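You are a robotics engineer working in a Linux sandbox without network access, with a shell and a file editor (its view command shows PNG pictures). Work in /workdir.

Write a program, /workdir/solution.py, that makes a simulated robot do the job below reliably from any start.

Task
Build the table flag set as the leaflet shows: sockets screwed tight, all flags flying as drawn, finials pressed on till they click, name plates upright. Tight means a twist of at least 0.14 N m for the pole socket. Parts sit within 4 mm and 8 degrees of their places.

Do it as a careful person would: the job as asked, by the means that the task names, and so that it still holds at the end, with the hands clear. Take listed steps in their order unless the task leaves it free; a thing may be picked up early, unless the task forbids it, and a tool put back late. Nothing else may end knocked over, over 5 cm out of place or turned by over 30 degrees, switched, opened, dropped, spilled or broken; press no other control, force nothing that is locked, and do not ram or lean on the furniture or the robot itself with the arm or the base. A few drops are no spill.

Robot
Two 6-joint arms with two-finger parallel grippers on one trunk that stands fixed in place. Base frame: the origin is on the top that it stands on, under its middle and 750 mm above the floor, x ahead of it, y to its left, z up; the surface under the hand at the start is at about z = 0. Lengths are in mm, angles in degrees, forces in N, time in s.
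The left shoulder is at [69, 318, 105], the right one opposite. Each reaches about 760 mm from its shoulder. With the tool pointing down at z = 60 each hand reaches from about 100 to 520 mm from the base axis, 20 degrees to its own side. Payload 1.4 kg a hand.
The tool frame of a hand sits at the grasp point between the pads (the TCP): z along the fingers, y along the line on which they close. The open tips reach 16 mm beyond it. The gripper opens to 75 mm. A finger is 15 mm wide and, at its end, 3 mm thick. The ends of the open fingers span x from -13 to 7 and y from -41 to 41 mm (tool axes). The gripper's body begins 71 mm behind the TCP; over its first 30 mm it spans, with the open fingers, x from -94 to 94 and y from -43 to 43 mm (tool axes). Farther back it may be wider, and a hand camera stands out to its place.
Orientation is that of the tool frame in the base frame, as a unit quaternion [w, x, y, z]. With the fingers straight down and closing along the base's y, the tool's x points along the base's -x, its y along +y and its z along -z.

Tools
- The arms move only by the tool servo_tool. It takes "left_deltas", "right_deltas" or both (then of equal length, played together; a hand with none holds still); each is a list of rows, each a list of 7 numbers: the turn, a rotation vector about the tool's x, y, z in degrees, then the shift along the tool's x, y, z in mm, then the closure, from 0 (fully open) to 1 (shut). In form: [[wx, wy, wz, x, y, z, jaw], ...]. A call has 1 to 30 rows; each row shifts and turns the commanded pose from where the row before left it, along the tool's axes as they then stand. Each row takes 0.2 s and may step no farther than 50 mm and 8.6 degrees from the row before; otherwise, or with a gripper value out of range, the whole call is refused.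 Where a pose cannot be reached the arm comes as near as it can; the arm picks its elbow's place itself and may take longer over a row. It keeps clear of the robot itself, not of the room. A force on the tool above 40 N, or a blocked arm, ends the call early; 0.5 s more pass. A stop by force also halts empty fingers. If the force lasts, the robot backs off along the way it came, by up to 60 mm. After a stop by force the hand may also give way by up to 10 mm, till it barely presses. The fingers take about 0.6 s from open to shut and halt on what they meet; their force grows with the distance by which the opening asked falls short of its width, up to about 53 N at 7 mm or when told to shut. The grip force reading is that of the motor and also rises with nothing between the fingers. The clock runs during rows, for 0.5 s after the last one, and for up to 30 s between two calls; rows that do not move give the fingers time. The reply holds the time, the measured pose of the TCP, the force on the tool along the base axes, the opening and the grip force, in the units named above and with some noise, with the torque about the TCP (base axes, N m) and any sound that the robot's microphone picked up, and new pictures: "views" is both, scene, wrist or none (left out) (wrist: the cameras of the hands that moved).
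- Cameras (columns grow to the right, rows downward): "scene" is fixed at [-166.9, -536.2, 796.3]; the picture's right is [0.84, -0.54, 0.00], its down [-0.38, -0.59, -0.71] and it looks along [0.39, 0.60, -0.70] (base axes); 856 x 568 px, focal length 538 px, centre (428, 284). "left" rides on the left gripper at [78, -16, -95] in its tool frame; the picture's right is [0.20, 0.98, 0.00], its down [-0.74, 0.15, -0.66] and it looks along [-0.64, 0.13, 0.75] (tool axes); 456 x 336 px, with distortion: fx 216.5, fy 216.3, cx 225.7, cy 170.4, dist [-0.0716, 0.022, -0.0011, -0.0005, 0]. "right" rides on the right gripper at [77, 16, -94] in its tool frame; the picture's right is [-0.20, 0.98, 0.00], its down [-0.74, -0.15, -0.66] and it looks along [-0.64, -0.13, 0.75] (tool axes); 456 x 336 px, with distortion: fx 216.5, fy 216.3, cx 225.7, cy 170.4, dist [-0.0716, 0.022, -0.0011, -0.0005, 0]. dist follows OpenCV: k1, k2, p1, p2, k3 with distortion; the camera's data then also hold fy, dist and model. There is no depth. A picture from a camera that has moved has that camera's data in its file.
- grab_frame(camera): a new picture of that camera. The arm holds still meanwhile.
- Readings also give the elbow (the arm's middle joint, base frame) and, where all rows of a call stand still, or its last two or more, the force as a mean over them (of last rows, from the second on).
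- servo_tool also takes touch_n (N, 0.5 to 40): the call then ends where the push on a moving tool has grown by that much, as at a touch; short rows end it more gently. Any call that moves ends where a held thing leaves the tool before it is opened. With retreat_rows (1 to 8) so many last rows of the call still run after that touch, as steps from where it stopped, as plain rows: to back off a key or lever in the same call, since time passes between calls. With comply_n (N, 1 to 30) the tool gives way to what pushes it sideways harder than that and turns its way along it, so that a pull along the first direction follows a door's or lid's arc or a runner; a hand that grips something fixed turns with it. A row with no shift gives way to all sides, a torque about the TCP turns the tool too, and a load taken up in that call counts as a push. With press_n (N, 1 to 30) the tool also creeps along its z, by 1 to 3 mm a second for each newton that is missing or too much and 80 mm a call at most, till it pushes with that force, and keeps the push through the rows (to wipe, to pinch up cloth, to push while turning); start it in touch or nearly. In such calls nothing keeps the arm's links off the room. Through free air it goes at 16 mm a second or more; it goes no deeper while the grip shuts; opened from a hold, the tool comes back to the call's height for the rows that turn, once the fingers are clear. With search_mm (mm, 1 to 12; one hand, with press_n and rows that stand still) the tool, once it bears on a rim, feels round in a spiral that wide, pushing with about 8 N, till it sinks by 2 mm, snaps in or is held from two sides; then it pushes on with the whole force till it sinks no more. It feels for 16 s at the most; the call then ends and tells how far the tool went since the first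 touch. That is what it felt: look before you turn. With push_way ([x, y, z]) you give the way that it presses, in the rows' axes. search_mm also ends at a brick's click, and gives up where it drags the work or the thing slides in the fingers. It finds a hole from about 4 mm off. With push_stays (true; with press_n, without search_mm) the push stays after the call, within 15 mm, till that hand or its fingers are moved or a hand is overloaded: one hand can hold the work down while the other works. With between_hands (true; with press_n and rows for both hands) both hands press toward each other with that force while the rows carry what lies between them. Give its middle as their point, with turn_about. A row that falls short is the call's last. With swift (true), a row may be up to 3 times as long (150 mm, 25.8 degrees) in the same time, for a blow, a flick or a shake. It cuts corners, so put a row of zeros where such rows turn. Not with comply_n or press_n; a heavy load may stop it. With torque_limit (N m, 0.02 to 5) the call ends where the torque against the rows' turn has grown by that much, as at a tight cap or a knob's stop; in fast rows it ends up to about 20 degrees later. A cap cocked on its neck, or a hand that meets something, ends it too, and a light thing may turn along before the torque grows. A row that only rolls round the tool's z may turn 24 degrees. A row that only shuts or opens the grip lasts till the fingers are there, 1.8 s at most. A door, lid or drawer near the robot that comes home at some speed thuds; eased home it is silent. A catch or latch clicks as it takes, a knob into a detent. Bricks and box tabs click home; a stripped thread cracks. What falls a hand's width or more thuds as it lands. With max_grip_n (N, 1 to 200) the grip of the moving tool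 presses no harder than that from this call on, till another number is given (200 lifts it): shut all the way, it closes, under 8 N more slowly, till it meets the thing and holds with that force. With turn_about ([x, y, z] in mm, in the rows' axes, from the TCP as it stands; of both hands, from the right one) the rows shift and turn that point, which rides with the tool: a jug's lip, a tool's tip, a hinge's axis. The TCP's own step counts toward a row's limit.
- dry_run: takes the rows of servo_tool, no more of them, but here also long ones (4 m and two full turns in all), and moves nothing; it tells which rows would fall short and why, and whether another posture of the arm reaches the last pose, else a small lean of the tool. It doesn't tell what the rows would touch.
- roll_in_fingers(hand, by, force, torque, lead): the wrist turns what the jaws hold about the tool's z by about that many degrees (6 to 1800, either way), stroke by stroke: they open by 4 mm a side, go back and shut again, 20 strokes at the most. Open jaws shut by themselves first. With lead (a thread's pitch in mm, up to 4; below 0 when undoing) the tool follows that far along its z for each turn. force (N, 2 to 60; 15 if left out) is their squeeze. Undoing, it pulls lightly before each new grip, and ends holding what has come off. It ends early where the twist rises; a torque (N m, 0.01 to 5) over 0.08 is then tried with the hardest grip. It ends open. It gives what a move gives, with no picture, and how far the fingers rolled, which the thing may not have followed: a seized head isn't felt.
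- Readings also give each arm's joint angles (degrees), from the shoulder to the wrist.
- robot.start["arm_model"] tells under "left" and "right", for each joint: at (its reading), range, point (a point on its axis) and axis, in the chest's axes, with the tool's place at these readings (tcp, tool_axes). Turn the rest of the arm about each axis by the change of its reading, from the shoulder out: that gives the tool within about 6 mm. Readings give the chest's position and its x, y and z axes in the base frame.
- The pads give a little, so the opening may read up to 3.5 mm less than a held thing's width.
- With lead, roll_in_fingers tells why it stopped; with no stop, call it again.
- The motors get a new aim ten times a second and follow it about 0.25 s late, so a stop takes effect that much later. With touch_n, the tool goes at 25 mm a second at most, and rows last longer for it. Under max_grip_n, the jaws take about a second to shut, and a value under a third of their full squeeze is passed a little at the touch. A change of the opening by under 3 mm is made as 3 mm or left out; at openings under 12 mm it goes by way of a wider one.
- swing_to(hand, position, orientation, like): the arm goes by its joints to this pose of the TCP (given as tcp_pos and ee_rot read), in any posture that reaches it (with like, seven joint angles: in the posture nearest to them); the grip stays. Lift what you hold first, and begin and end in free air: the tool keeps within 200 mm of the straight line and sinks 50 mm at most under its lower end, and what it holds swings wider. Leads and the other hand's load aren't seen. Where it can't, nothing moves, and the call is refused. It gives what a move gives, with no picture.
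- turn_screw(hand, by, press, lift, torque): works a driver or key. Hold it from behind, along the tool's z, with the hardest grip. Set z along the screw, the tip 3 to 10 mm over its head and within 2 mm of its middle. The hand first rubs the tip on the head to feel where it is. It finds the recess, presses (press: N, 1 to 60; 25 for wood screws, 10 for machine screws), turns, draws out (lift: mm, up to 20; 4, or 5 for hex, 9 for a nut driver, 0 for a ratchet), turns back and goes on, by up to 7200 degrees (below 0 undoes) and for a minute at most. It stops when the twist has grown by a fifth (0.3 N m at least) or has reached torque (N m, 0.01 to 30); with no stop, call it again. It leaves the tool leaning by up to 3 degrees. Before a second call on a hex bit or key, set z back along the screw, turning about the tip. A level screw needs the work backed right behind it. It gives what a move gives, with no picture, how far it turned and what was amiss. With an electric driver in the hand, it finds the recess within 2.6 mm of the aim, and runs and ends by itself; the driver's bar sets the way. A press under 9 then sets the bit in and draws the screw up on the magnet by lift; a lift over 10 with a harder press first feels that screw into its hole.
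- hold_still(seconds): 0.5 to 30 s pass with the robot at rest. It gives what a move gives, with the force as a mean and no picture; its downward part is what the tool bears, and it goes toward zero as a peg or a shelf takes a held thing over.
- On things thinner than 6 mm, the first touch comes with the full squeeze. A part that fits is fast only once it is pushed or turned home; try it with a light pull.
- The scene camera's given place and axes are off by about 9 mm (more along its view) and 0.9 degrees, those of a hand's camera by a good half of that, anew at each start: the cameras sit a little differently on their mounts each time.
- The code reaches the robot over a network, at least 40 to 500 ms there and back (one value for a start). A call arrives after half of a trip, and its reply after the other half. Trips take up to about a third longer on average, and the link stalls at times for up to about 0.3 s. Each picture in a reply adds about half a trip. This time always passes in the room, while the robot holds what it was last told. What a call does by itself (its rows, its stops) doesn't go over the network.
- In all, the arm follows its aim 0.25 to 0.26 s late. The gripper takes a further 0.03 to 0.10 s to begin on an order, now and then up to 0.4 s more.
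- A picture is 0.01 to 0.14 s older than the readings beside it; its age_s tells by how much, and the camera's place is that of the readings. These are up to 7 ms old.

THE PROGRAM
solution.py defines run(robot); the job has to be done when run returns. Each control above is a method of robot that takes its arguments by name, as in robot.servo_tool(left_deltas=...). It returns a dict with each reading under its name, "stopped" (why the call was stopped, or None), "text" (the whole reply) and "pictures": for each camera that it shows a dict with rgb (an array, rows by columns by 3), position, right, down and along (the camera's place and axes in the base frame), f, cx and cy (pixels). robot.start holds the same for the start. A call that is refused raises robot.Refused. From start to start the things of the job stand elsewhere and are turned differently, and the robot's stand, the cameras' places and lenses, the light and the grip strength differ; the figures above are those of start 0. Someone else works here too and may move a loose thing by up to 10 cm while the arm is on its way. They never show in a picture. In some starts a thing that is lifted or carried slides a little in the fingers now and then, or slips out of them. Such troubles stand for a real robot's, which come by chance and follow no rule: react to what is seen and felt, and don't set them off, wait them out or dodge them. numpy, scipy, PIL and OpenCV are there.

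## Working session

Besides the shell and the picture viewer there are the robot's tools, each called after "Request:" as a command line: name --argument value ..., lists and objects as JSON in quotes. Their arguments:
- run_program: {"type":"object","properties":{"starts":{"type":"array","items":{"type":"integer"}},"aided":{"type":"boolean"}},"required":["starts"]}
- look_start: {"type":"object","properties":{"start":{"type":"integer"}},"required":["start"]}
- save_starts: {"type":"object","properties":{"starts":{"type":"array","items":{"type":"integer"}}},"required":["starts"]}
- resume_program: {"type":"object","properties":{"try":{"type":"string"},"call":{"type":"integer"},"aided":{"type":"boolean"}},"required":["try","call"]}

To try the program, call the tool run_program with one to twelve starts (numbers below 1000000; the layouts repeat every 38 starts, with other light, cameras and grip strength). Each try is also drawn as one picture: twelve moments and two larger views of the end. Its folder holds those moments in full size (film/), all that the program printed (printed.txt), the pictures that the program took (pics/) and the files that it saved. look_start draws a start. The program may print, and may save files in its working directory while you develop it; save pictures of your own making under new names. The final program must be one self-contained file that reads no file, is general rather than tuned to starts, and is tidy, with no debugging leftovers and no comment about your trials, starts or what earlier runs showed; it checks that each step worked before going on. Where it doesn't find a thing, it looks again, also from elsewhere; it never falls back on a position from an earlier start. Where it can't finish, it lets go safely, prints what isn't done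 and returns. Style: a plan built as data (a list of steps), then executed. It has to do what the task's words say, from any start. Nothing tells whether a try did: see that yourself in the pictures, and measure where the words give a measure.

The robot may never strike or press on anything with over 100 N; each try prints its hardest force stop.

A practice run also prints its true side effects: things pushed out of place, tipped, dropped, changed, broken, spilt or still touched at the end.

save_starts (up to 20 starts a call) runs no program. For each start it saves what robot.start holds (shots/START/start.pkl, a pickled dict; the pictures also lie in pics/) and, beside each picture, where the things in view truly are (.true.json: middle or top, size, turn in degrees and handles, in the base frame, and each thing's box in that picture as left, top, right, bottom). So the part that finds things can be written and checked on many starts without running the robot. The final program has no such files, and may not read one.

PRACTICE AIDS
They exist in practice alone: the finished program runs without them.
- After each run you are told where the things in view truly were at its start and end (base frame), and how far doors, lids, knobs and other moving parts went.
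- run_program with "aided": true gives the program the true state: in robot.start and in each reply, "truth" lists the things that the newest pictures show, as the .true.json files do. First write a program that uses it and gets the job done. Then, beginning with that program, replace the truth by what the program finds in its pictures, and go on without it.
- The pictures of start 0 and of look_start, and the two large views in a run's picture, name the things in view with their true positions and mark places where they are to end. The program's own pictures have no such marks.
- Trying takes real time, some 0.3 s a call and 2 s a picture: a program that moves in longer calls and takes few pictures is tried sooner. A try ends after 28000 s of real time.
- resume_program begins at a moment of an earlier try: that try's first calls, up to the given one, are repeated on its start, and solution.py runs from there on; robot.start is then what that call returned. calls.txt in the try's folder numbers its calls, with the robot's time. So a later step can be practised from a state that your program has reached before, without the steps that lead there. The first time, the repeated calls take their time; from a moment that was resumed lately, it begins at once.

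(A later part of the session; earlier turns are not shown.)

View /workdir/v/a.png

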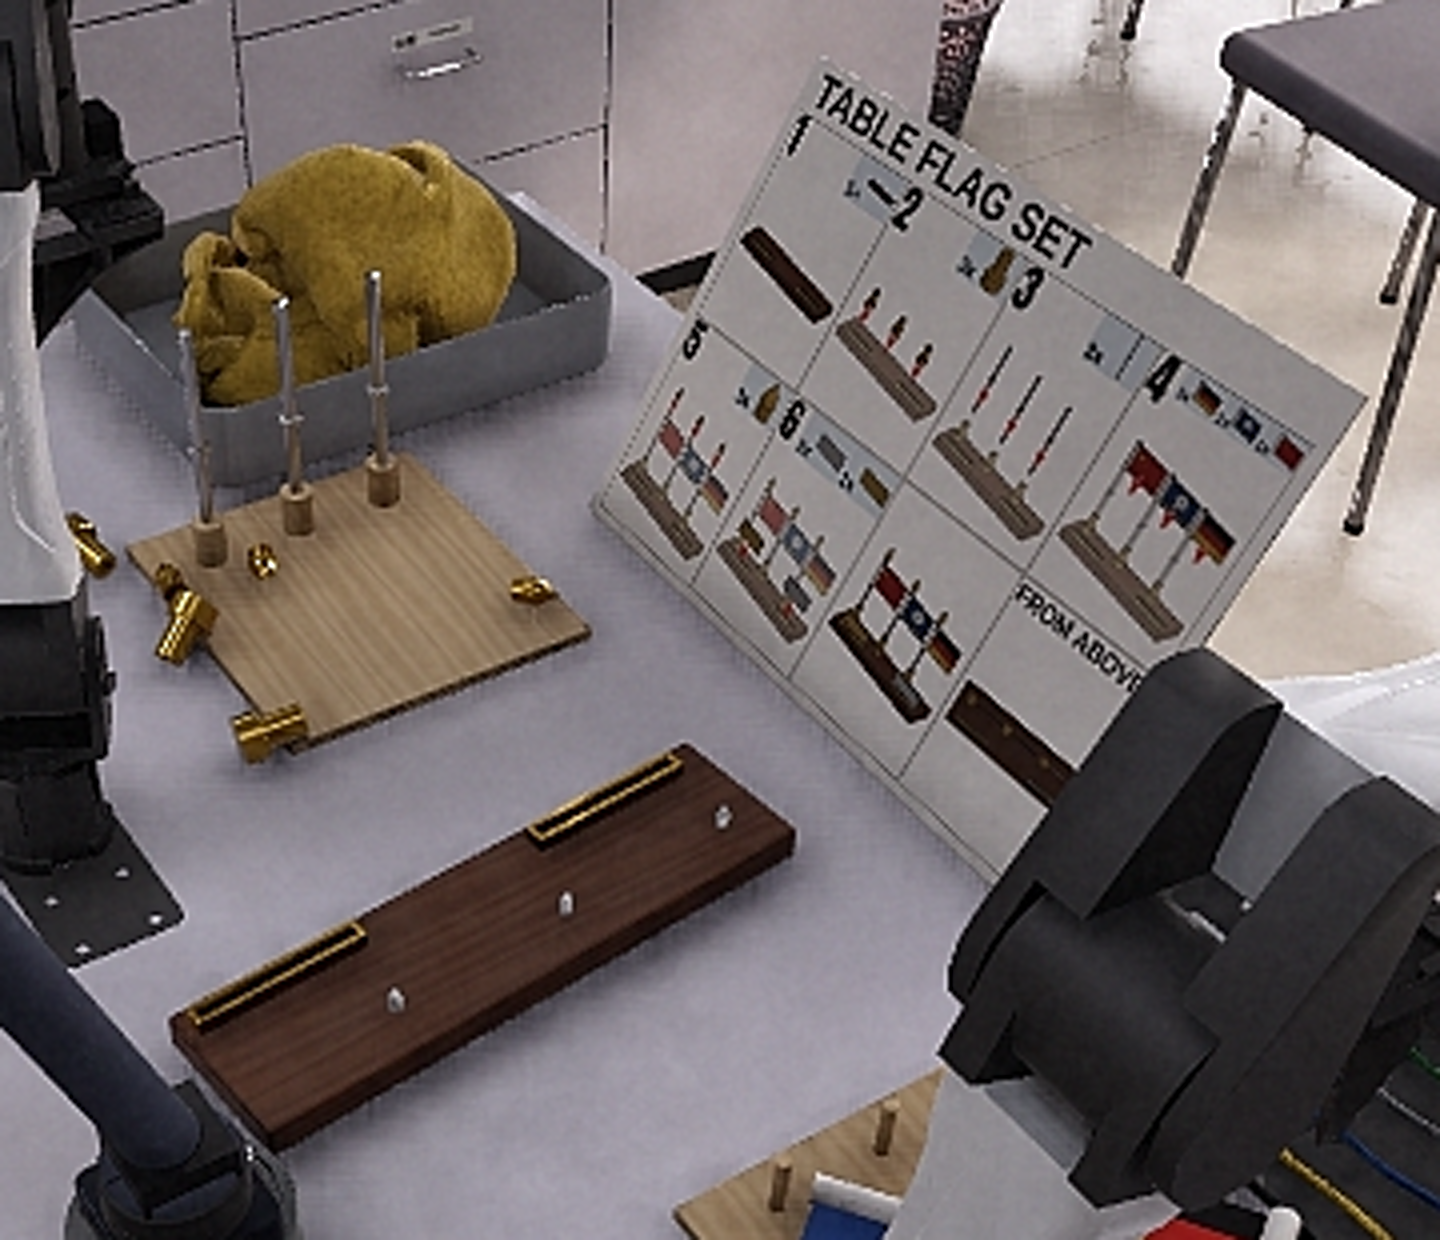

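View /workdir/v/sc0.png

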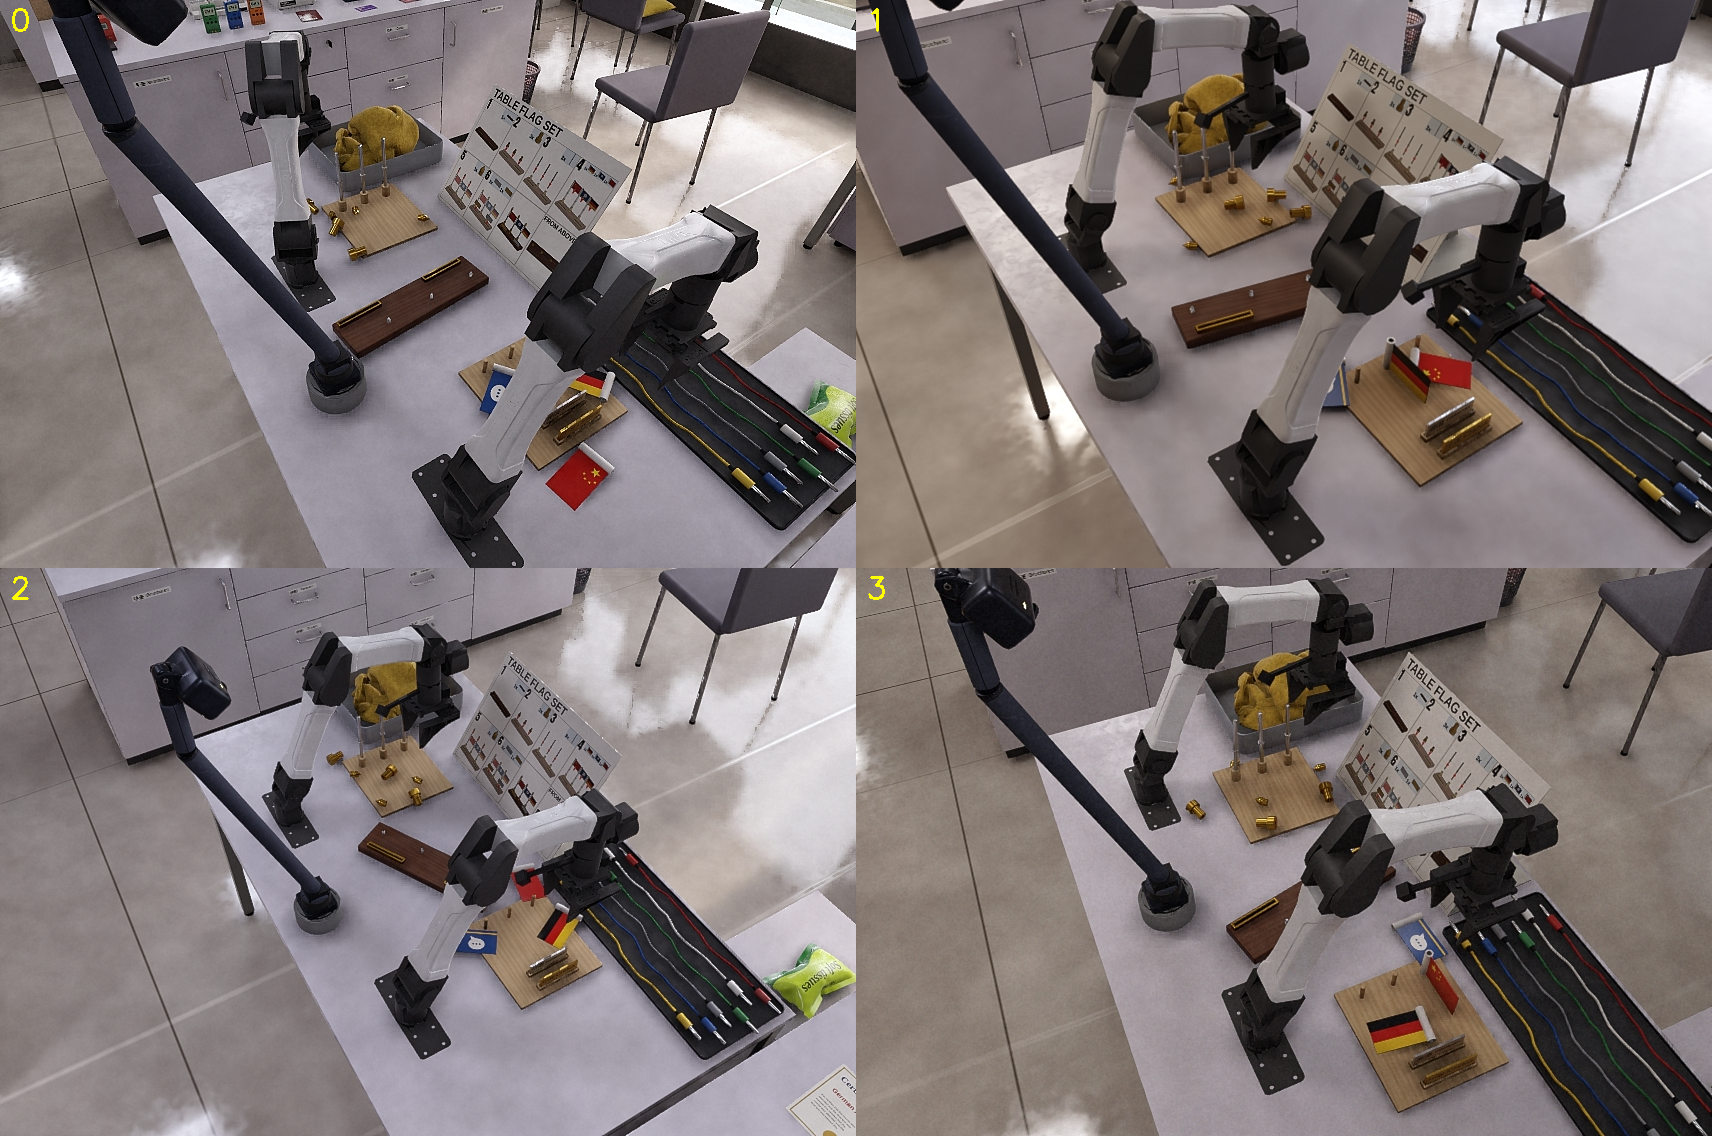

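View /workdir/v/sc4.png

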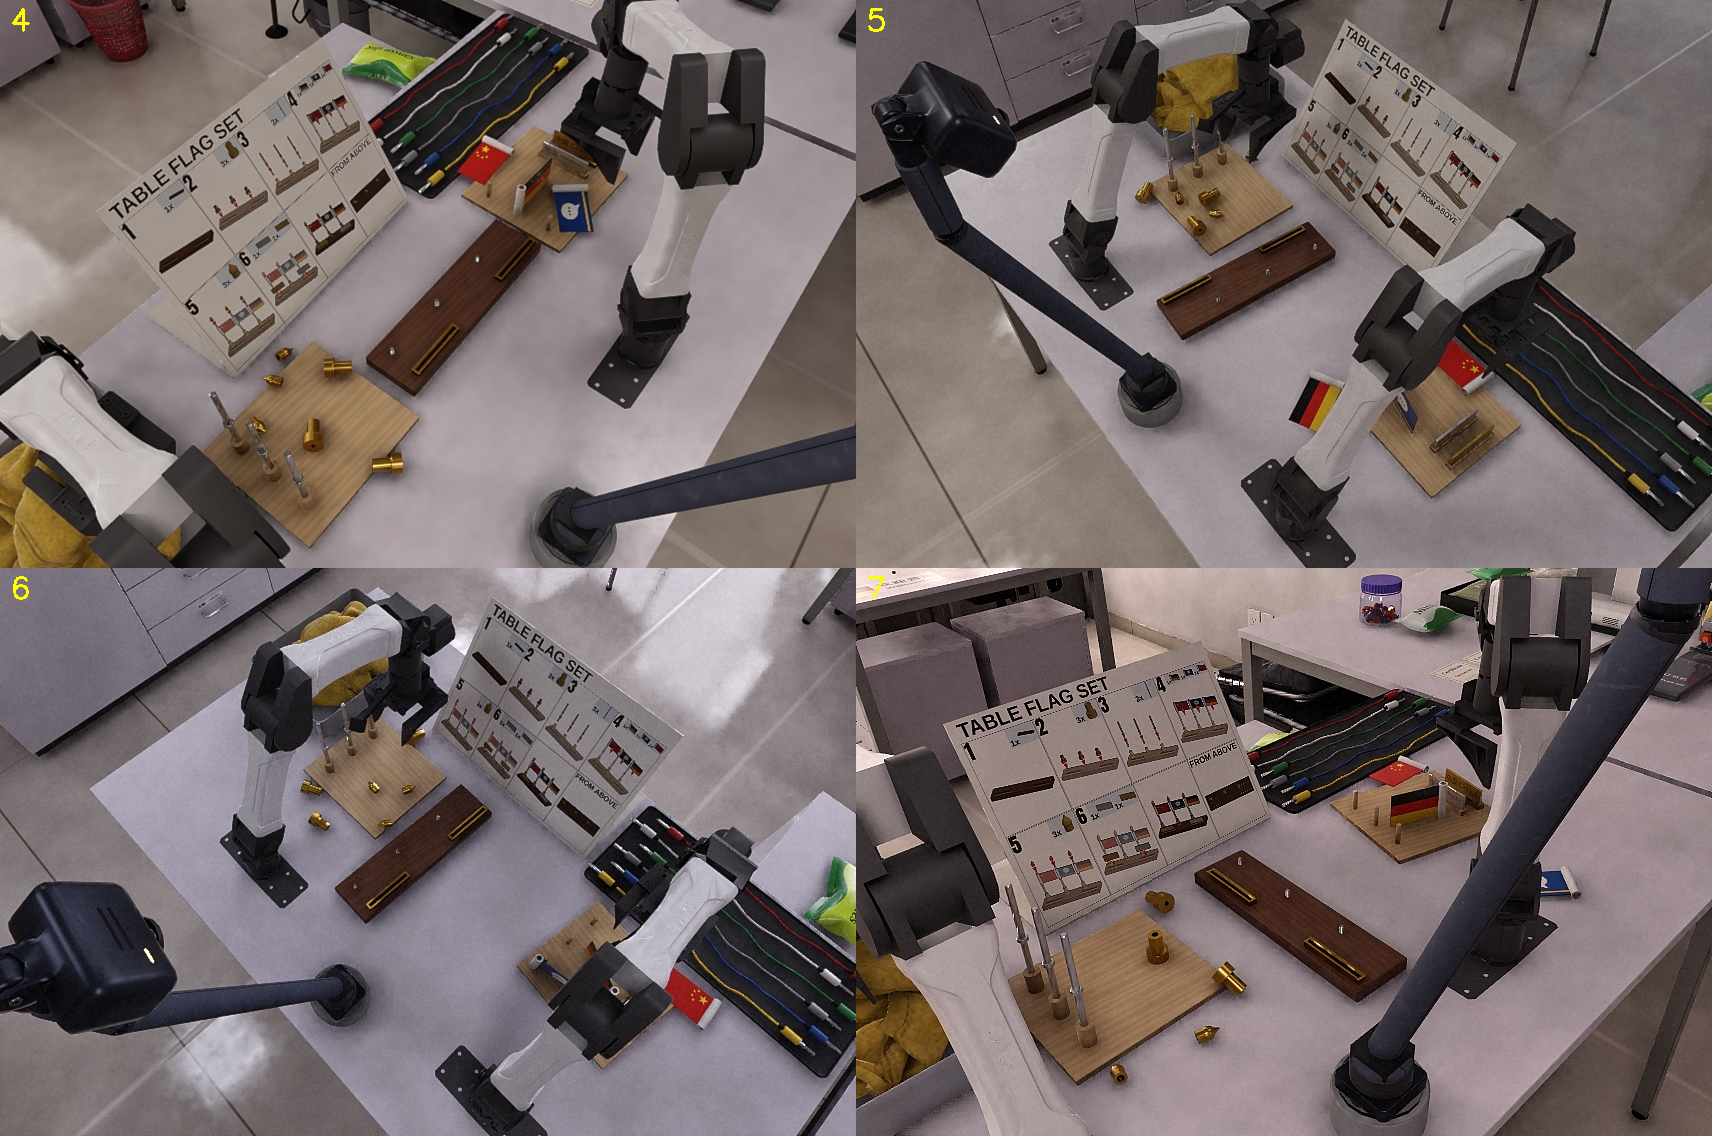

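```bash
cd /workdir; cat > truth.py <<'E'
import json,glob
def things(s):
    out=[]
    for c in ('scene','left','right'):
        for t in json.load(open(f'/workdir/shots/{s}/pics/000_{c}.true.json'))['things']:
            if not any(u['name']==t['name'] and u['centre']==t['centre'] for u in out): out.append(t)
    return out
E
python3 -c "
from truth import *
def f(t): return '(%d,%d,%d y%d t%d)'%(*t['centre'],t.get('yaw',0),t.get('tilt',0))
names=set()
for s in range(38):
    T=things(s)
    names|={t['name'] for t in T}
    print(s,'B',*[f(t) for t in T if 'base' in t['name']],'S',*[f(t) for t in T if 'socket' in t['name']],'Fi',*[f(t) for t in T if 'finial' in t['name']])
    print('   ',*[t['name'][:3]+f(t) for t in T if t['name'].endswith('flag')],'P',*[f(t) for t in T if t['name']=='flag pole'][:1],*[t['name'][:3]+f(t) for t in T if 'plate' in t['name']])
print(names)
"
```

```text
0 B (219,100,17 y-174 t0) S (187,399,17 y-153 t120) (174,508,12 y-162 t101) (191,294,16 y174 t83) Fi (383,323,16 y55 t86) (202,450,16 y-22 t86) (256,432,16 y-6 t86)
    chi(247,-346,4 y-171 t90) off(239,-163,12 y-144 t90) ger(376,-219,12 y120 t90) P (238,465,87 y-90 t0) chi(298,-285,25 y0 t0) ger(298,-250,25 y0 t0)
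1 B (275,12,17 y-11 t0) S (362,282,20 y97 t101) (457,192,16 y-7 t84) (447,260,22 y57 t90) Fi (307,431,8 y-62 t106) (385,207,16 y-125 t86) (232,227,8 y34 t87)
    chi(410,-263,12 y-45 t90) off(252,-185,9 y-121 t91) ger(348,-252,37 y-90 t1) P (288,365,87 y-90 t0) chi(348,-385,25 y0 t0) ger(348,-350,25 y0 t0)
2 B (268,-5,17 y-62 t0) S (344,188,19 y-97 t113) (324,294,22 y115 t90) (239,419,14 y102 t90) Fi (376,245,16 y-135 t86) (255,336,16 y79 t83) (264,219,16 y27 t86)
    chi(435,-152,8 y-105 t90) off(249,-225,9 y-36 t91) ger(425,-286,12 y-154 t89) P (288,365,87 y-90 t0) chi(348,-385,25 y0 t0) ger(348,-350,25 y0 t0)
3 B (250,-97,17 y-167 t0) S (129,206,12 y11 t101) (243,110,20 y-162 t101) (391,137,20 y-155 t101) Fi (413,222,8 y-87 t86) (258,174,16 y-120 t86) (246,300,16 y123 t85)
    chi(358,-352,37 y-90 t1) off(386,-248,8 y-88 t90) ger(266,-392,12 y170 t90) P (241,265,87 y-90 t3) chi(298,-485,25 y0 t0) ger(298,-450,25 y0 t0)
4 B (318,-200,17 y-90 t0) S (341,95,20 y-99 t101) (382,0,22 y132 t90) (238,66,16 y-152 t85) Fi (466,23,8 y-20 t106) (409,131,16 y74 t86) (445,70,16 y130 t86)
    chi(457,-472,13 y93 t89) off(277,-469,12 y129 t90) ger(346,-450,37 y-91 t1) P (288,165,87 y-90 t0) chi(343,-582,25 y-1 t0) ger(343,-548,25 y-1 t0)
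5 B (269,95,17 y176 t0) S (263,251,20 y29 t101) (236,384,15 y138 t84) (326,292,22 y-90 t90) Fi (280,332,16 y-44 t86) (313,249,16 y50 t86) (465,337,8 y-13 t106)
    chi(438,-270,12 y88 t90) off(303,-262,37 y-106 t1) ger(209,-170,6 y-154 t92) P (288,365,87 y-90 t0) chi(340,-385,25 y-1 t0) ger(341,-350,25 y-1 t0)
6 B (285,109,17 y-2 t0) S (230,354,12 y-154 t101) (193,285,12 y24 t101) (468,298,14 y49 t110) Fi (280,191,17 y-25 t85) (369,214,16 y86 t86) (320,270,16 y-18 t86)
    chi(431,-426,9 y94 t90) off(286,-239,37 y-82 t1) ger(347,-287,37 y63 t1) P (288,365,87 y-90 t0) chi(334,-388,25 y-7 t0) ger(339,-353,25 y-7 t0)
7 B (281,-149,17 y178 t0) S (243,-8,17 y-166 t121) (348,25,27 y-90 t0) (441,-43,12 y-84 t101) Fi (441,198,17 y-19 t82) (228,166,8 y-61 t106) (202,60,8 y-1 t86)
    chi(446,-571,8 y90 t91) off(92,-460,4 y45 t90) ger(320,-466,37 y66 t1) P (288,165,87 y-90 t0) chi(315,-578,25 y-15 t0) ger(323,-544,25 y-15 t0)
8 B (277,-59,17 y177 t0) S (452,167,12 y-48 t101) (349,302,22 y-110 t90) (208,374,12 y97 t101) Fi (357,215,16 y-149 t86) (443,294,16 y-26 t86) (317,397,16 y-37 t85)
    chi(422,-216,37 y-4 t2) off(380,-431,4 y-8 t90) ger(333,-231,37 y-96 t1) P (288,365,87 y-90 t0) chi(320,-363,25 y-6 t0) ger(324,-328,25 y-6 t0)
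9 B (249,-44,17 y-164 t0) S (420,186,12 y-43 t101) (357,94,12 y-111 t101) (246,199,20 y-146 t101) Fi (324,281,16 y81 t86) (297,193,16 y-43 t86) (206,371,8 y87 t106)
    chi(338,-279,37 y-75 t1) off(192,-239,9 y50 t89) ger(299,-301,37 y-87 t1) P (235,315,87 y-88 t3) chi(305,-433,25 y3 t0) ger(303,-398,25 y3 t0)
10 B (268,-21,17 y-28 t0) S (201,212,12 y-146 t101) (220,342,14 y131 t90) (245,413,16 y106 t84) Fi (259,281,16 y-27 t86) (313,325,16 y27 t86) (379,206,16 y77 t86)
    chi(425,-344,12 y102 t90) off(311,-284,12 y79 t90) ger(348,-252,37 y-90 t1) P (288,365,87 y-90 t0) chi(348,-385,25 y0 t0) ger(348,-350,25 y0 t0)
11 B (259,-106,17 y175 t0) S (442,107,20 y10 t109) (354,114,22 y153 t90) (218,279,12 y-76 t101) Fi (464,158,14 y38 t0) (448,33,16 y-127 t86) (410,8,16 y178 t86)
    chi(429,-438,12 y-122 t90) off(284,-421,37 y-80 t1) ger(234,-343,4 y-127 t90) P (288,165,87 y-90 t0) chi(348,-585,25 y0 t0) ger(348,-550,25 y0 t0)
12 B (314,-47,17 y1 t0) S (454,223,17 y3 t121) (474,333,12 y-7 t101) (388,245,20 y-49 t101) Fi (255,363,16 y-69 t83) (463,404,8 y95 t86) (234,210,8 y-141 t106)
    chi(469,-216,13 y117 t90) off(204,-203,8 y-123 t98) ger(386,-271,12 y-160 t90) P (288,365,87 y-90 t0) chi(336,-379,25 y-4 t0) ger(339,-344,25 y-4 t0)
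13 B (267,0,17 y-111 t0) S (267,437,14 y127 t90) (389,229,22 y130 t90) (241,301,15 y56 t83) Fi (292,237,16 y171 t86) (333,207,16 y91 t86) (482,292,8 y28 t106)
    chi(426,-152,8 y-57 t90) off(288,-252,37 y-90 t1) ger(348,-252,37 y-90 t1) P (288,365,87 y-90 t0) chi(348,-385,25 y0 t0) ger(348,-350,25 y0 t0)
14 B (280,-13,17 y139 t0) S (456,375,17 y-30 t121) (198,223,12 y-48 t101) (425,133,12 y129 t101) Fi (334,228,16 y6 t86) (441,227,16 y128 t86) (323,277,16 y127 t86)
    chi(339,-253,12 y-52 t90) off(286,-246,37 y101 t1) ger(463,-352,13 y-115 t90) P (288,365,87 y-90 t0) chi(361,-382,25 y1 t0) ger(360,-347,25 y1 t0)
15 B (323,47,17 y-90 t0) S (193,351,12 y47 t101) (406,361,20 y-118 t101) (268,267,20 y162 t101) Fi (366,305,16 y-36 t86) (449,443,16 y139 t86) (483,289,8 y-44 t106)
    chi(419,-171,37 y-13 t2) off(256,-194,9 y-23 t91) ger(348,-202,37 y-90 t1) P (288,415,87 y-90 t0) chi(348,-335,25 y0 t0) ger(348,-300,25 y0 t0)
16 B (273,97,17 y-91 t0) S (375,387,20 y-172 t101) (170,322,14 y-157 t90) (311,422,22 y3 t90) Fi (376,260,8 y-84 t87) (252,519,8 y55 t106) (389,474,17 y15 t84)
    chi(371,-163,37 y-30 t2) off(229,-222,12 y53 t90) ger(174,-185,8 y45 t89) P (238,465,87 y-90 t0) chi(298,-285,25 y0 t0) ger(298,-250,25 y0 t0)
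17 B (295,50,17 y-179 t0) S (485,275,12 y-6 t101) (244,182,16 y-48 t84) (459,175,14 y-113 t90) Fi (411,226,16 y94 t86) (230,321,8 y-139 t106) (197,282,8 y8 t106)
    chi(420,-218,37 y30 t2) off(260,-231,13 y-49 t98) ger(348,-252,37 y-90 t1) P (288,365,87 y-90 t0) chi(348,-385,25 y0 t0) ger(348,-350,25 y0 t0)
18 B (318,9,17 y-168 t0) S (218,254,12 y126 t101) (437,140,14 y64 t90) (351,251,22 y-177 t90) Fi (304,331,16 y129 t86) (350,195,16 y178 t84) (269,194,16 y56 t86)
    chi(472,-322,13 y-127 t88) off(308,-306,16 y-179 t90) ger(348,-252,37 y-89 t1) P (288,365,87 y-90 t0) chi(348,-385,25 y0 t0) ger(348,-350,25 y0 t0)
19 B (241,30,17 y178 t0) S (220,320,20 y117 t101) (362,247,20 y122 t101) (338,326,20 y50 t101) Fi (449,246,8 y65 t106) (317,249,16 y91 t86) (182,275,8 y-122 t106)
    chi(411,-222,13 y93 t89) off(205,-222,9 y-52 t91) ger(411,-353,13 y112 t90) P (238,365,87 y-90 t0) chi(298,-385,25 y0 t0) ger(298,-350,25 y0 t0)
20 B (319,53,17 y149 t0) S (430,383,20 y98 t101) (383,272,22 y158 t90) (465,222,12 y-29 t101) Fi (232,387,8 y-131 t106) (483,333,8 y-20 t87) (376,347,16 y-167 t86)
    chi(238,-210,12 y111 t90) off(324,-404,8 y111 t90) ger(420,-225,12 y-67 t90) P (288,415,87 y-90 t0) chi(342,-330,25 y3 t0) ger(340,-295,25 y3 t0)
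21 B (298,22,17 y-40 t0) S (389,288,20 y127 t101) (242,401,16 y56 t82) (485,221,12 y49 t101) Fi (340,217,16 y-38 t86) (307,311,16 y127 t86) (234,291,8 y133 t115)
    chi(471,-187,14 y-55 t97) off(260,-240,12 y-5 t90) ger(316,-232,37 y-95 t1) P (288,365,87 y-90 t0) chi(304,-364,25 y-5 t0) ger(307,-330,25 y-5 t0)
22 B (275,2,17 y-136 t0) S (236,302,16 y-163 t84) (254,423,12 y47 t101) (459,181,14 y-82 t93) Fi (254,348,16 y-108 t81) (379,237,16 y-16 t86) (218,201,8 y-155 t106)
    chi(437,-245,16 y-107 t90) off(288,-252,37 y-90 t1) ger(387,-253,14 y141 t90) P (288,365,87 y-90 t0) chi(348,-385,25 y0 t0) ger(348,-350,25 y0 t0)
23 B (348,-198,17 y82 t0) S (396,63,20 y163 t101) (185,100,12 y-6 t101) (464,138,12 y14 t101) Fi (303,4,16 y75 t86) (399,124,16 y87 t86) (327,132,16 y-57 t86)
    chi(408,-452,37 y-90 t1) off(338,-444,37 y-52 t1) ger(443,-419,9 y-94 t90) P (288,165,87 y-90 t0) chi(348,-585,25 y0 t0) ger(348,-550,25 y0 t0)
24 B (259,138,17 y11 t0) S (438,537,20 y-143 t101) (365,499,20 y143 t101) (411,410,20 y117 t101) Fi (395,614,8 y103 t106) (309,416,16 y87 t86) (347,453,16 y68 t86)
    chi(131,-78,4 y71 t90) off(293,-30,37 y-91 t1) ger(403,-29,12 y156 t90) P (288,565,87 y-90 t0) chi(349,-165,25 y-1 t0) ger(350,-130,25 y-1 t0)
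25 B (250,120,17 y-155 t0) S (341,502,21 y-4 t102) (185,514,14 y135 t90) (431,321,12 y-3 t101) Fi (244,519,8 y90 t86) (245,306,17 y87 t86) (353,262,9 y-37 t85)
    chi(206,-112,37 y147 t2) off(330,-300,29 y3 t1) ger(221,-184,12 y-59 t90) P (238,465,87 y-90 t0) chi(292,-272,25 y8 t0) ger(287,-238,25 y8 t0)
26 B (299,36,17 y-175 t0) S (403,322,20 y-150 t101) (363,362,20 y79 t101) (341,258,20 y159 t101) Fi (273,266,16 y140 t86) (352,469,8 y102 t106) (501,351,8 y-170 t86)
    chi(231,-155,9 y-162 t90) off(287,-227,12 y-148 t90) ger(348,-202,37 y-90 t1) P (288,415,87 y-90 t0) chi(348,-335,25 y0 t0) ger(348,-300,25 y0 t0)
27 B (321,54,17 y-164 t0) S (413,272,20 y30 t101) (459,218,12 y11 t101) (308,324,22 y-4 t90) Fi (273,266,16 y98 t86) (257,329,16 y65 t83) (271,188,16 y-12 t86)
    chi(378,-152,8 y-87 t90) off(419,-311,12 y-72 t90) ger(348,-252,37 y-90 t1) P (295,365,87 y-98 t0) chi(348,-385,25 y0 t0) ger(348,-350,25 y0 t0)
28 B (318,0,17 y-90 t0) S (226,218,12 y-139 t101) (247,416,16 y142 t84) (395,325,22 y67 t90) Fi (268,323,16 y129 t86) (309,293,16 y151 t86) (472,245,8 y132 t86)
    chi(411,-174,10 y28 t85) off(269,-229,37 y-87 t1) ger(349,-252,37 y-91 t1) P (288,365,87 y-90 t0) chi(348,-385,25 y-1 t0) ger(348,-350,25 y0 t0)
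29 B (295,-56,17 y-148 t0) S (431,124,15 y-118 t84) (304,263,20 y14 t101) (302,382,12 y18 t101) Fi (510,306,8 y-18 t106) (320,189,16 y-136 t106) (349,157,16 y-107 t86)
    chi(430,-391,12 y-86 t90) off(300,-338,12 y-74 t90) ger(348,-302,37 y-90 t1) P (289,322,87 y-87 t3) chi(348,-435,25 y0 t0) ger(348,-400,25 y0 t0)
30 B (290,116,17 y1 t0) S (273,533,12 y-109 t101) (490,347,12 y7 t101) (446,291,22 y94 t90) Fi (229,279,8 y-141 t87) (336,385,16 y126 t86) (355,246,16 y13 t85)
    chi(337,-215,37 y67 t1) off(387,-216,37 y79 t1) ger(450,-276,13 y-85 t90) P (288,415,87 y-90 t0) chi(340,-333,25 y-4 t0) ger(342,-298,25 y-4 t0)
31 B (318,0,17 y-90 t0) S (311,301,20 y-6 t101) (324,224,20 y-32 t101) (190,386,12 y-24 t101) Fi (448,345,16 y-32 t86) (405,272,16 y65 t86) (473,417,8 y-85 t106)
    chi(433,-375,10 y76 t98) off(246,-259,9 y-41 t91) ger(343,-253,37 y-92 t1) P (292,371,87 y-90 t0) chi(340,-386,25 y-2 t0) ger(341,-351,25 y-2 t0)
32 B (278,0,17 y-18 t0) S (504,367,12 y-172 t101) (426,221,20 y-1 t101) (266,230,20 y142 t101) Fi (314,271,16 y179 t86) (201,401,8 y38 t106) (472,286,8 y132 t106)
    chi(461,-308,13 y-122 t90) off(197,-173,4 y4 t90) ger(349,-254,37 y-90 t1) P (288,365,87 y-90 t0) chi(349,-387,25 y0 t0) ger(349,-352,25 y0 t0)
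33 B (282,36,17 y15 t0) S (367,319,20 y37 t101) (397,369,22 y115 t90) (283,484,12 y110 t101) Fi (429,298,16 y111 t86) (253,313,16 y176 t86) (462,416,8 y-3 t122)
    chi(431,-302,12 y-97 t90) off(303,-202,12 y-142 t90) ger(451,-129,9 y88 t90) P (288,415,87 y-90 t0) chi(348,-335,25 y0 t0) ger(348,-300,25 y0 t0)
34 B (316,24,17 y12 t0) S (491,463,13 y-113 t103) (209,357,12 y152 t101) (332,314,22 y59 t90) Fi (385,223,8 y-137 t86) (313,380,16 y7 t86) (355,257,16 y-27 t86)
    chi(415,-273,37 y-4 t2) off(412,-106,34 y55 t7) ger(328,-205,37 y-88 t1) P (288,415,87 y-90 t0) chi(333,-338,25 y2 t0) ger(331,-303,25 y2 t0)
35 B (274,27,17 y28 t0) S (264,298,20 y74 t101) (362,266,20 y137 t101) (383,210,20 y90 t101) Fi (440,291,16 y150 t86) (256,358,16 y171 t86) (236,393,8 y81 t107)
    chi(441,-197,9 y-74 t90) off(271,-271,12 y87 t90) ger(358,-252,37 y-138 t1) P (288,365,87 y-90 t0) chi(340,-378,25 y-2 t0) ger(342,-343,25 y-2 t0)
36 B (259,25,17 y-10 t0) S (379,233,20 y132 t101) (191,415,12 y94 t101) (406,353,16 y-12 t84) Fi (258,333,16 y179 t86) (206,206,16 y119 t86) (179,325,8 y175 t106)
    chi(352,-257,16 y139 t89) off(277,-309,15 y-8 t90) ger(279,-267,16 y164 t90) P (238,365,87 y-90 t0) chi(283,-385,25 y-8 t0) ger(288,-350,25 y-8 t0)
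37 B (318,0,17 y-90 t0) S (245,407,16 y95 t84) (265,240,22 y23 t90) (275,304,22 y49 t90) Fi (456,170,8 y-19 t106) (393,170,8 y-99 t106) (417,265,16 y21 t86)
    chi(452,-119,4 y-110 t90) off(288,-252,37 y-90 t1) ger(348,-252,37 y-90 t1) P (288,365,87 y-90 t0) chi(348,-385,25 y0 t0) ger(348,-350,25 y0 t0)
{'china name plate', 'pole board', 'finial', 'germany name plate', 'flag pole', 'chinese table flag', 'yellow plug', 'yellow t-shirt', 'pole socket', 'yellow lead', 'flag set base', 'flag board', 'german table flag', 'office flag'}
```

```bash
cd /workdir; python3 -c "
from mont import *
import pickle
for b in (8,23):
    ims=[]
    for s in range(b,b+15):
        i=cv2.imread(f'shots/{s}/pics/000_scene.png'); cv2.putText(i,str(s),(10,30),0,1,(0,255,255),2); ims.append(cv2.resize(i,None,fx=.7,fy=.7,interpolation=cv2.INTER_AREA))
    cv2.imwrite(f'v/sc{b}.png',mont(ims,3))
for s in range(38):
    d=pickle.load(open(f'shots/{s}/start.pkl','rb')); p=d['pictures']['scene']
    print(s,p['position'].round(),p['along'].round(2),p['f'],p['rgb'].shape,d['left_tcp_pos'],d['right_tcp_pos'],d['arm_model']['left']['point'][0],d['arm_model']['right']['point'][0][1],d['pictures']['left']['f'],d['pictures']['right']['f'],d['chest position'][2])
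"; grep -h -o '{"name": "\(pole board\|flag board\|yellow t-shirt\)[^}]*}' shots/*/pics/*.true.json | sort | uniq | head -12
```

```text
0 [-167. -536.  796.] [ 0.39  0.6  -0.7 ] 537.9 (568, 856, 3) [188.3, 630.1, 112.7] [397.9, -295.0, 122.1] [60.0, 300.0, -40.9] -300.0 216.5 216.5 105.1
1 [-259. -820.  933.] [ 0.42  0.64 -0.64] 780.3 (568, 856, 3) [393.9, 294.6, 119.3] [398.0, -295.0, 120.6] [60.0, 300.0, -40.9] -300.0 216.5 216.5 104.8
2 [-276. -972. 1376.] [ 0.32  0.58 -0.75] 780.3 (568, 856, 3) [398.3, 294.3, 115.2] [399.2, -295.1, 120.5] [60.0, 300.0, -40.9] -300.0 216.5 216.5 105.0
3 [-135. -829. 1114.] [ 0.26  0.59 -0.76] 741.6 (568, 856, 3) [398.5, 295.3, 123.5] [395.7, -294.4, 118.7] [60.0, 300.0, -40.9] -300.0 216.5 216.5 104.8
4 [-17. 313. 908.] [ 0.35 -0.48 -0.81] 713.5 (568, 856, 3) [397.0, 294.5, 115.3] [225.6, -506.7, 119.4] [60.0, 300.0, -40.9] -300.0 216.5 216.5 105.0
5 [-223. -591. 1156.] [ 0.37  0.47 -0.8 ] 780.3 (568, 856, 3) [397.1, 294.2, 115.0] [399.6, -294.8, 120.1] [60.0, 300.0, -40.9] -300.0 216.5 216.5 105.1
6 [ -19. -240. 1063.] [ 0.28  0.29 -0.92] 598.2 (568, 856, 3) [397.7, 295.0, 115.5] [398.0, -295.0, 120.8] [60.0, 300.0, -40.9] -300.0 216.5 216.5 104.9
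7 [-320.  421.  674.] [ 0.6  -0.57 -0.56] 780.3 (568, 856, 3) [398.9, 294.3, 125.6] [215.2, -510.4, 120.4] [60.0, 300.0, -40.9] -300.0 216.5 216.5 105.0
8 [-463. -685. 1012.] [ 0.6   0.49 -0.64] 780.3 (568, 856, 3) [224.0, 510.3, 114.6] [398.7, -295.3, 120.7] [60.0, 300.0, -40.9] -300.0 216.5 216.5 105.0
9 [-112. -720. 1150.] [ 0.26  0.53 -0.81] 780.3 (568, 856, 3) [397.3, 296.0, 132.3] [398.3, -294.6, 131.0] [60.0, 300.0, -40.9] -300.0 216.5 216.5 104.9
10 [-649. 1583. 1378.] [ 0.43 -0.7  -0.58] 780.3 (568, 856, 3) [397.1, 295.3, 114.2] [398.8, -294.8, 119.8] [60.0, 300.0, -40.9] -300.0 216.5 216.5 105.0
11 [-102. -415. 1383.] [ 0.29  0.2  -0.94] 780.3 (568, 856, 3) [395.7, 294.8, 116.3] [398.6, -294.7, 121.0] [60.0, 300.0, -40.9] -300.0 216.5 216.5 105.0
12 [-365. -737.  956.] [ 0.49  0.58 -0.65] 780.3 (568, 856, 3) [398.6, 294.1, 115.2] [397.7, -294.8, 120.7] [60.0, 300.0, -40.9] -300.0 216.5 216.5 105.2
13 [-157. -807. 1023.] [ 0.32  0.65 -0.69] 780.3 (568, 856, 3) [187.6, 530.6, 120.2] [397.6, -294.7, 121.6] [60.0, 300.0, -40.9] -300.0 216.5 216.5 105.0
14 [-115. -678. 1194.] [ 0.33  0.52 -0.79] 780.3 (568, 856, 3) [397.7, 294.7, 116.5] [398.9, -295.0, 120.7] [60.0, 300.0, -40.9] -300.0 216.5 216.5 105.2
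15 [-302. -964. 1362.] [ 0.32  0.62 -0.71] 780.3 (568, 856, 3) [191.0, 626.6, 121.7] [399.0, -295.2, 121.3] [60.0, 300.0, -40.9] -300.0 216.5 216.5 104.9
16 [-470. -554. 1043.] [ 0.53  0.51 -0.67] 780.3 (568, 856, 3) [188.8, 630.6, 115.2] [400.0, -293.8, 123.6] [60.0, 300.0, -40.9] -300.0 216.5 216.5 104.9
17 [ -19. -606.  742.] [ 0.32  0.64 -0.7 ] 619.6 (568, 856, 3) [397.8, 294.9, 123.3] [394.6, -295.1, 124.9] [60.0, 300.0, -40.9] -300.0 216.5 216.5 104.9
18 [-418. -894. 1373.] [ 0.42  0.55 -0.72] 780.3 (568, 856, 3) [398.6, 294.7, 113.6] [400.8, -294.6, 120.3] [60.0, 300.0, -40.9] -300.0 216.5 216.5 105.0
19 [-371. -586. 1118.] [ 0.52  0.4  -0.75] 780.3 (568, 856, 3) [397.7, 294.7, 123.9] [397.7, -295.1, 127.3] [60.0, 300.0, -40.9] -300.0 216.5 216.5 105.2
20 [-247. -850. 1016.] [ 0.4   0.63 -0.67] 762.1 (568, 856, 3) [218.2, 617.1, 120.1] [398.8, -294.8, 121.1] [60.0, 300.0, -40.9] -300.0 216.5 216.5 105.1
21 [-262. -782.  929.] [ 0.44  0.64 -0.63] 780.3 (568, 856, 3) [191.2, 528.5, 120.0] [395.9, -294.6, 123.4] [60.0, 300.0, -40.9] -300.0 216.5 216.5 104.9
22 [-413. -710.  953.] [ 0.53  0.55 -0.65] 780.3 (568, 856, 3) [396.6, 294.0, 115.6] [399.2, -295.4, 120.6] [60.0, 300.0, -40.9] -300.0 216.5 216.5 105.0
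23 [  0. 310. 912.] [ 0.35 -0.46 -0.82] 679.3 (568, 856, 3) [397.4, 294.7, 116.4] [228.0, -504.4, 120.1] [60.0, 300.0, -40.9] -300.0 216.5 216.5 105.1
24 [ -34. -347.  924.] [ 0.32  0.52 -0.79] 551.2 (568, 856, 3) [184.6, 625.3, 114.8] [398.3, -295.2, 120.9] [60.0, 300.0, -40.9] -300.0 216.5 216.5 105.0
25 [-139. -533.  713.] [ 0.44  0.65 -0.62] 624.5 (568, 856, 3) [187.9, 630.8, 113.9] [398.1, -294.8, 121.0] [60.0, 300.0, -40.9] -300.0 216.5 216.5 105.0
26 [-312. -404.  687.] [ 0.68  0.46 -0.57] 743.8 (568, 856, 3) [194.2, 625.8, 109.0] [399.2, -294.4, 120.3] [60.0, 300.0, -40.9] -300.0 216.5 216.5 104.9
27 [ -90. -718. 1118.] [ 0.31  0.57 -0.76] 764.2 (568, 856, 3) [188.2, 526.0, 130.8] [400.6, -295.3, 120.2] [60.0, 300.0, -40.9] -300.0 216.5 216.5 104.9
28 [-114. -789. 1073.] [ 0.28  0.63 -0.72] 766.0 (568, 856, 3) [202.4, 524.9, 111.4] [399.1, -294.8, 120.2] [60.0, 300.0, -40.9] -300.0 216.5 216.5 105.1
29 [-516. 1111. 1096.] [ 0.49 -0.65 -0.58] 780.3 (568, 856, 3) [387.2, 220.7, 137.3] [399.3, -295.1, 123.0] [60.0, 300.0, -40.9] -300.0 216.5 216.5 105.0
30 [-293. -581.  466.] [ 0.61  0.69 -0.37] 738.8 (568, 856, 3) [399.0, 295.1, 111.6] [398.9, -294.0, 119.7] [60.0, 300.0, -40.9] -300.0 216.5 216.5 104.9
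31 [  26. -587.  856.] [ 0.27  0.61 -0.75] 555.1 (568, 856, 3) [201.1, 525.6, 119.6] [394.9, -295.0, 125.2] [60.0, 300.0, -40.9] -300.0 216.5 216.5 105.0
32 [-288. -657. 1093.] [ 0.45  0.53 -0.72] 780.3 (568, 856, 3) [209.7, 612.2, 116.4] [400.2, -294.7, 120.3] [60.0, 300.0, -40.9] -300.0 216.5 216.5 105.0
33 [-650. 1130. 1249.] [ 0.54 -0.55 -0.64] 780.3 (568, 856, 3) [204.0, 624.3, 120.8] [398.7, -295.2, 121.4] [60.0, 300.0, -40.9] -300.0 216.5 216.5 105.1
34 [ -73. -563. 1208.] [ 0.31  0.48 -0.82] 761.8 (568, 856, 3) [198.6, 624.2, 112.4] [398.6, -296.3, 120.5] [60.0, 300.0, -40.9] -300.0 216.5 216.5 105.1
35 [-625. -884. 1268.] [ 0.54  0.54 -0.65] 780.3 (568, 856, 3) [214.6, 621.4, 112.8] [398.3, -295.3, 121.1] [60.0, 300.0, -40.9] -300.0 216.5 216.5 105.1
36 [-274. -512.  672.] [ 0.55  0.57 -0.62] 727.9 (568, 856, 3) [396.0, 295.2, 115.6] [398.4, -295.0, 120.8] [60.0, 300.0, -40.9] -300.0 216.5 216.5 105.1
37 [-368. -762.  950.] [ 0.49  0.58 -0.65] 780.3 (568, 856, 3) [397.3, 294.7, 120.2] [394.4, -295.5, 125.7] [60.0, 300.0, -40.9] -300.0 216.5 216.5 105.0
{"name": "flag board", "centre": [312.0, -275.0, 21.0], "size": [220.0, 200.0, 42.0], "yaw": -95.0, "tilt": 0, "foot_top_z": [0.0, 42.0], "box": [485, 374, 655, 530]}
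{"name": "flag board", "centre": [312.0, -275.0, 21.0], "size": [220.0, 200.0, 42.0], "yaw": -95.0, "tilt": 0, "foot_top_z": [0.0, 42.0], "box": [85, -2, 364, 117]}
{"name": "flag board", "centre": [312.0, -275.0, 21.0], "size": [220.0, 200.0, 42.0], "yaw": -95.0, "tilt": 0, "foot_top_z": [0.0, 42.0]}
{"name": "flag board", "centre": [329.0, -248.0, 21.0], "size": [220.0, 200.0, 42.0], "yaw": -88.0, "tilt": 0, "foot_top_z": [0.0, 42.0], "box": [102, -2, 400, 138]}
{"name": "flag board", "centre": [329.0, -248.0, 21.0], "size": [220.0, 200.0, 42.0], "yaw": -88.0, "tilt": 0, "foot_top_z": [0.0, 42.0], "box": [439, 423, 617, 561]}
{"name": "flag board", "centre": [329.0, -248.0, 21.0], "size": [220.0, 200.0, 42.0], "yaw": -88.0, "tilt": 0, "foot_top_z": [0.0, 42.0]}
{"name": "flag board", "centre": [329.0, -274.0, 21.0], "size": [220.0, 200.0, 42.0], "yaw": -96.0, "tilt": 0, "foot_top_z": [0.0, 42.0], "box": [443, 348, 620, 473]}
{"name": "flag board", "centre": [329.0, -274.0, 21.0], "size": [220.0, 200.0, 42.0], "yaw": -96.0, "tilt": 0, "foot_top_z": [0.0, 42.0], "box": [94, -2, 382, 132]}
{"name": "flag board", "centre": [329.0, -274.0, 21.0], "size": [220.0, 200.0, 42.0], "yaw": -96.0, "tilt": 0, "foot_top_z": [0.0, 42.0]}
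{"name": "flag board", "centre": [337.0, -240.0, 21.0], "size": [220.0, 200.0, 42.0], "yaw": -87.0, "tilt": 0, "foot_top_z": [0.0, 42.0], "box": [132, -3, 427, 140]}
{"name": "flag board", "centre": [337.0, -240.0, 21.0], "size": [220.0, 200.0, 42.0], "yaw": -87.0, "tilt": 0, "foot_top_z": [0.0, 42.0], "box": [463, 338, 605, 477]}
{"name": "flag board", "centre": [337.0, -240.0, 21.0], "size": [220.0, 200.0, 42.0], "yaw": -87.0, "tilt": 0, "foot_top_z": [0.0, 42.0]}
```

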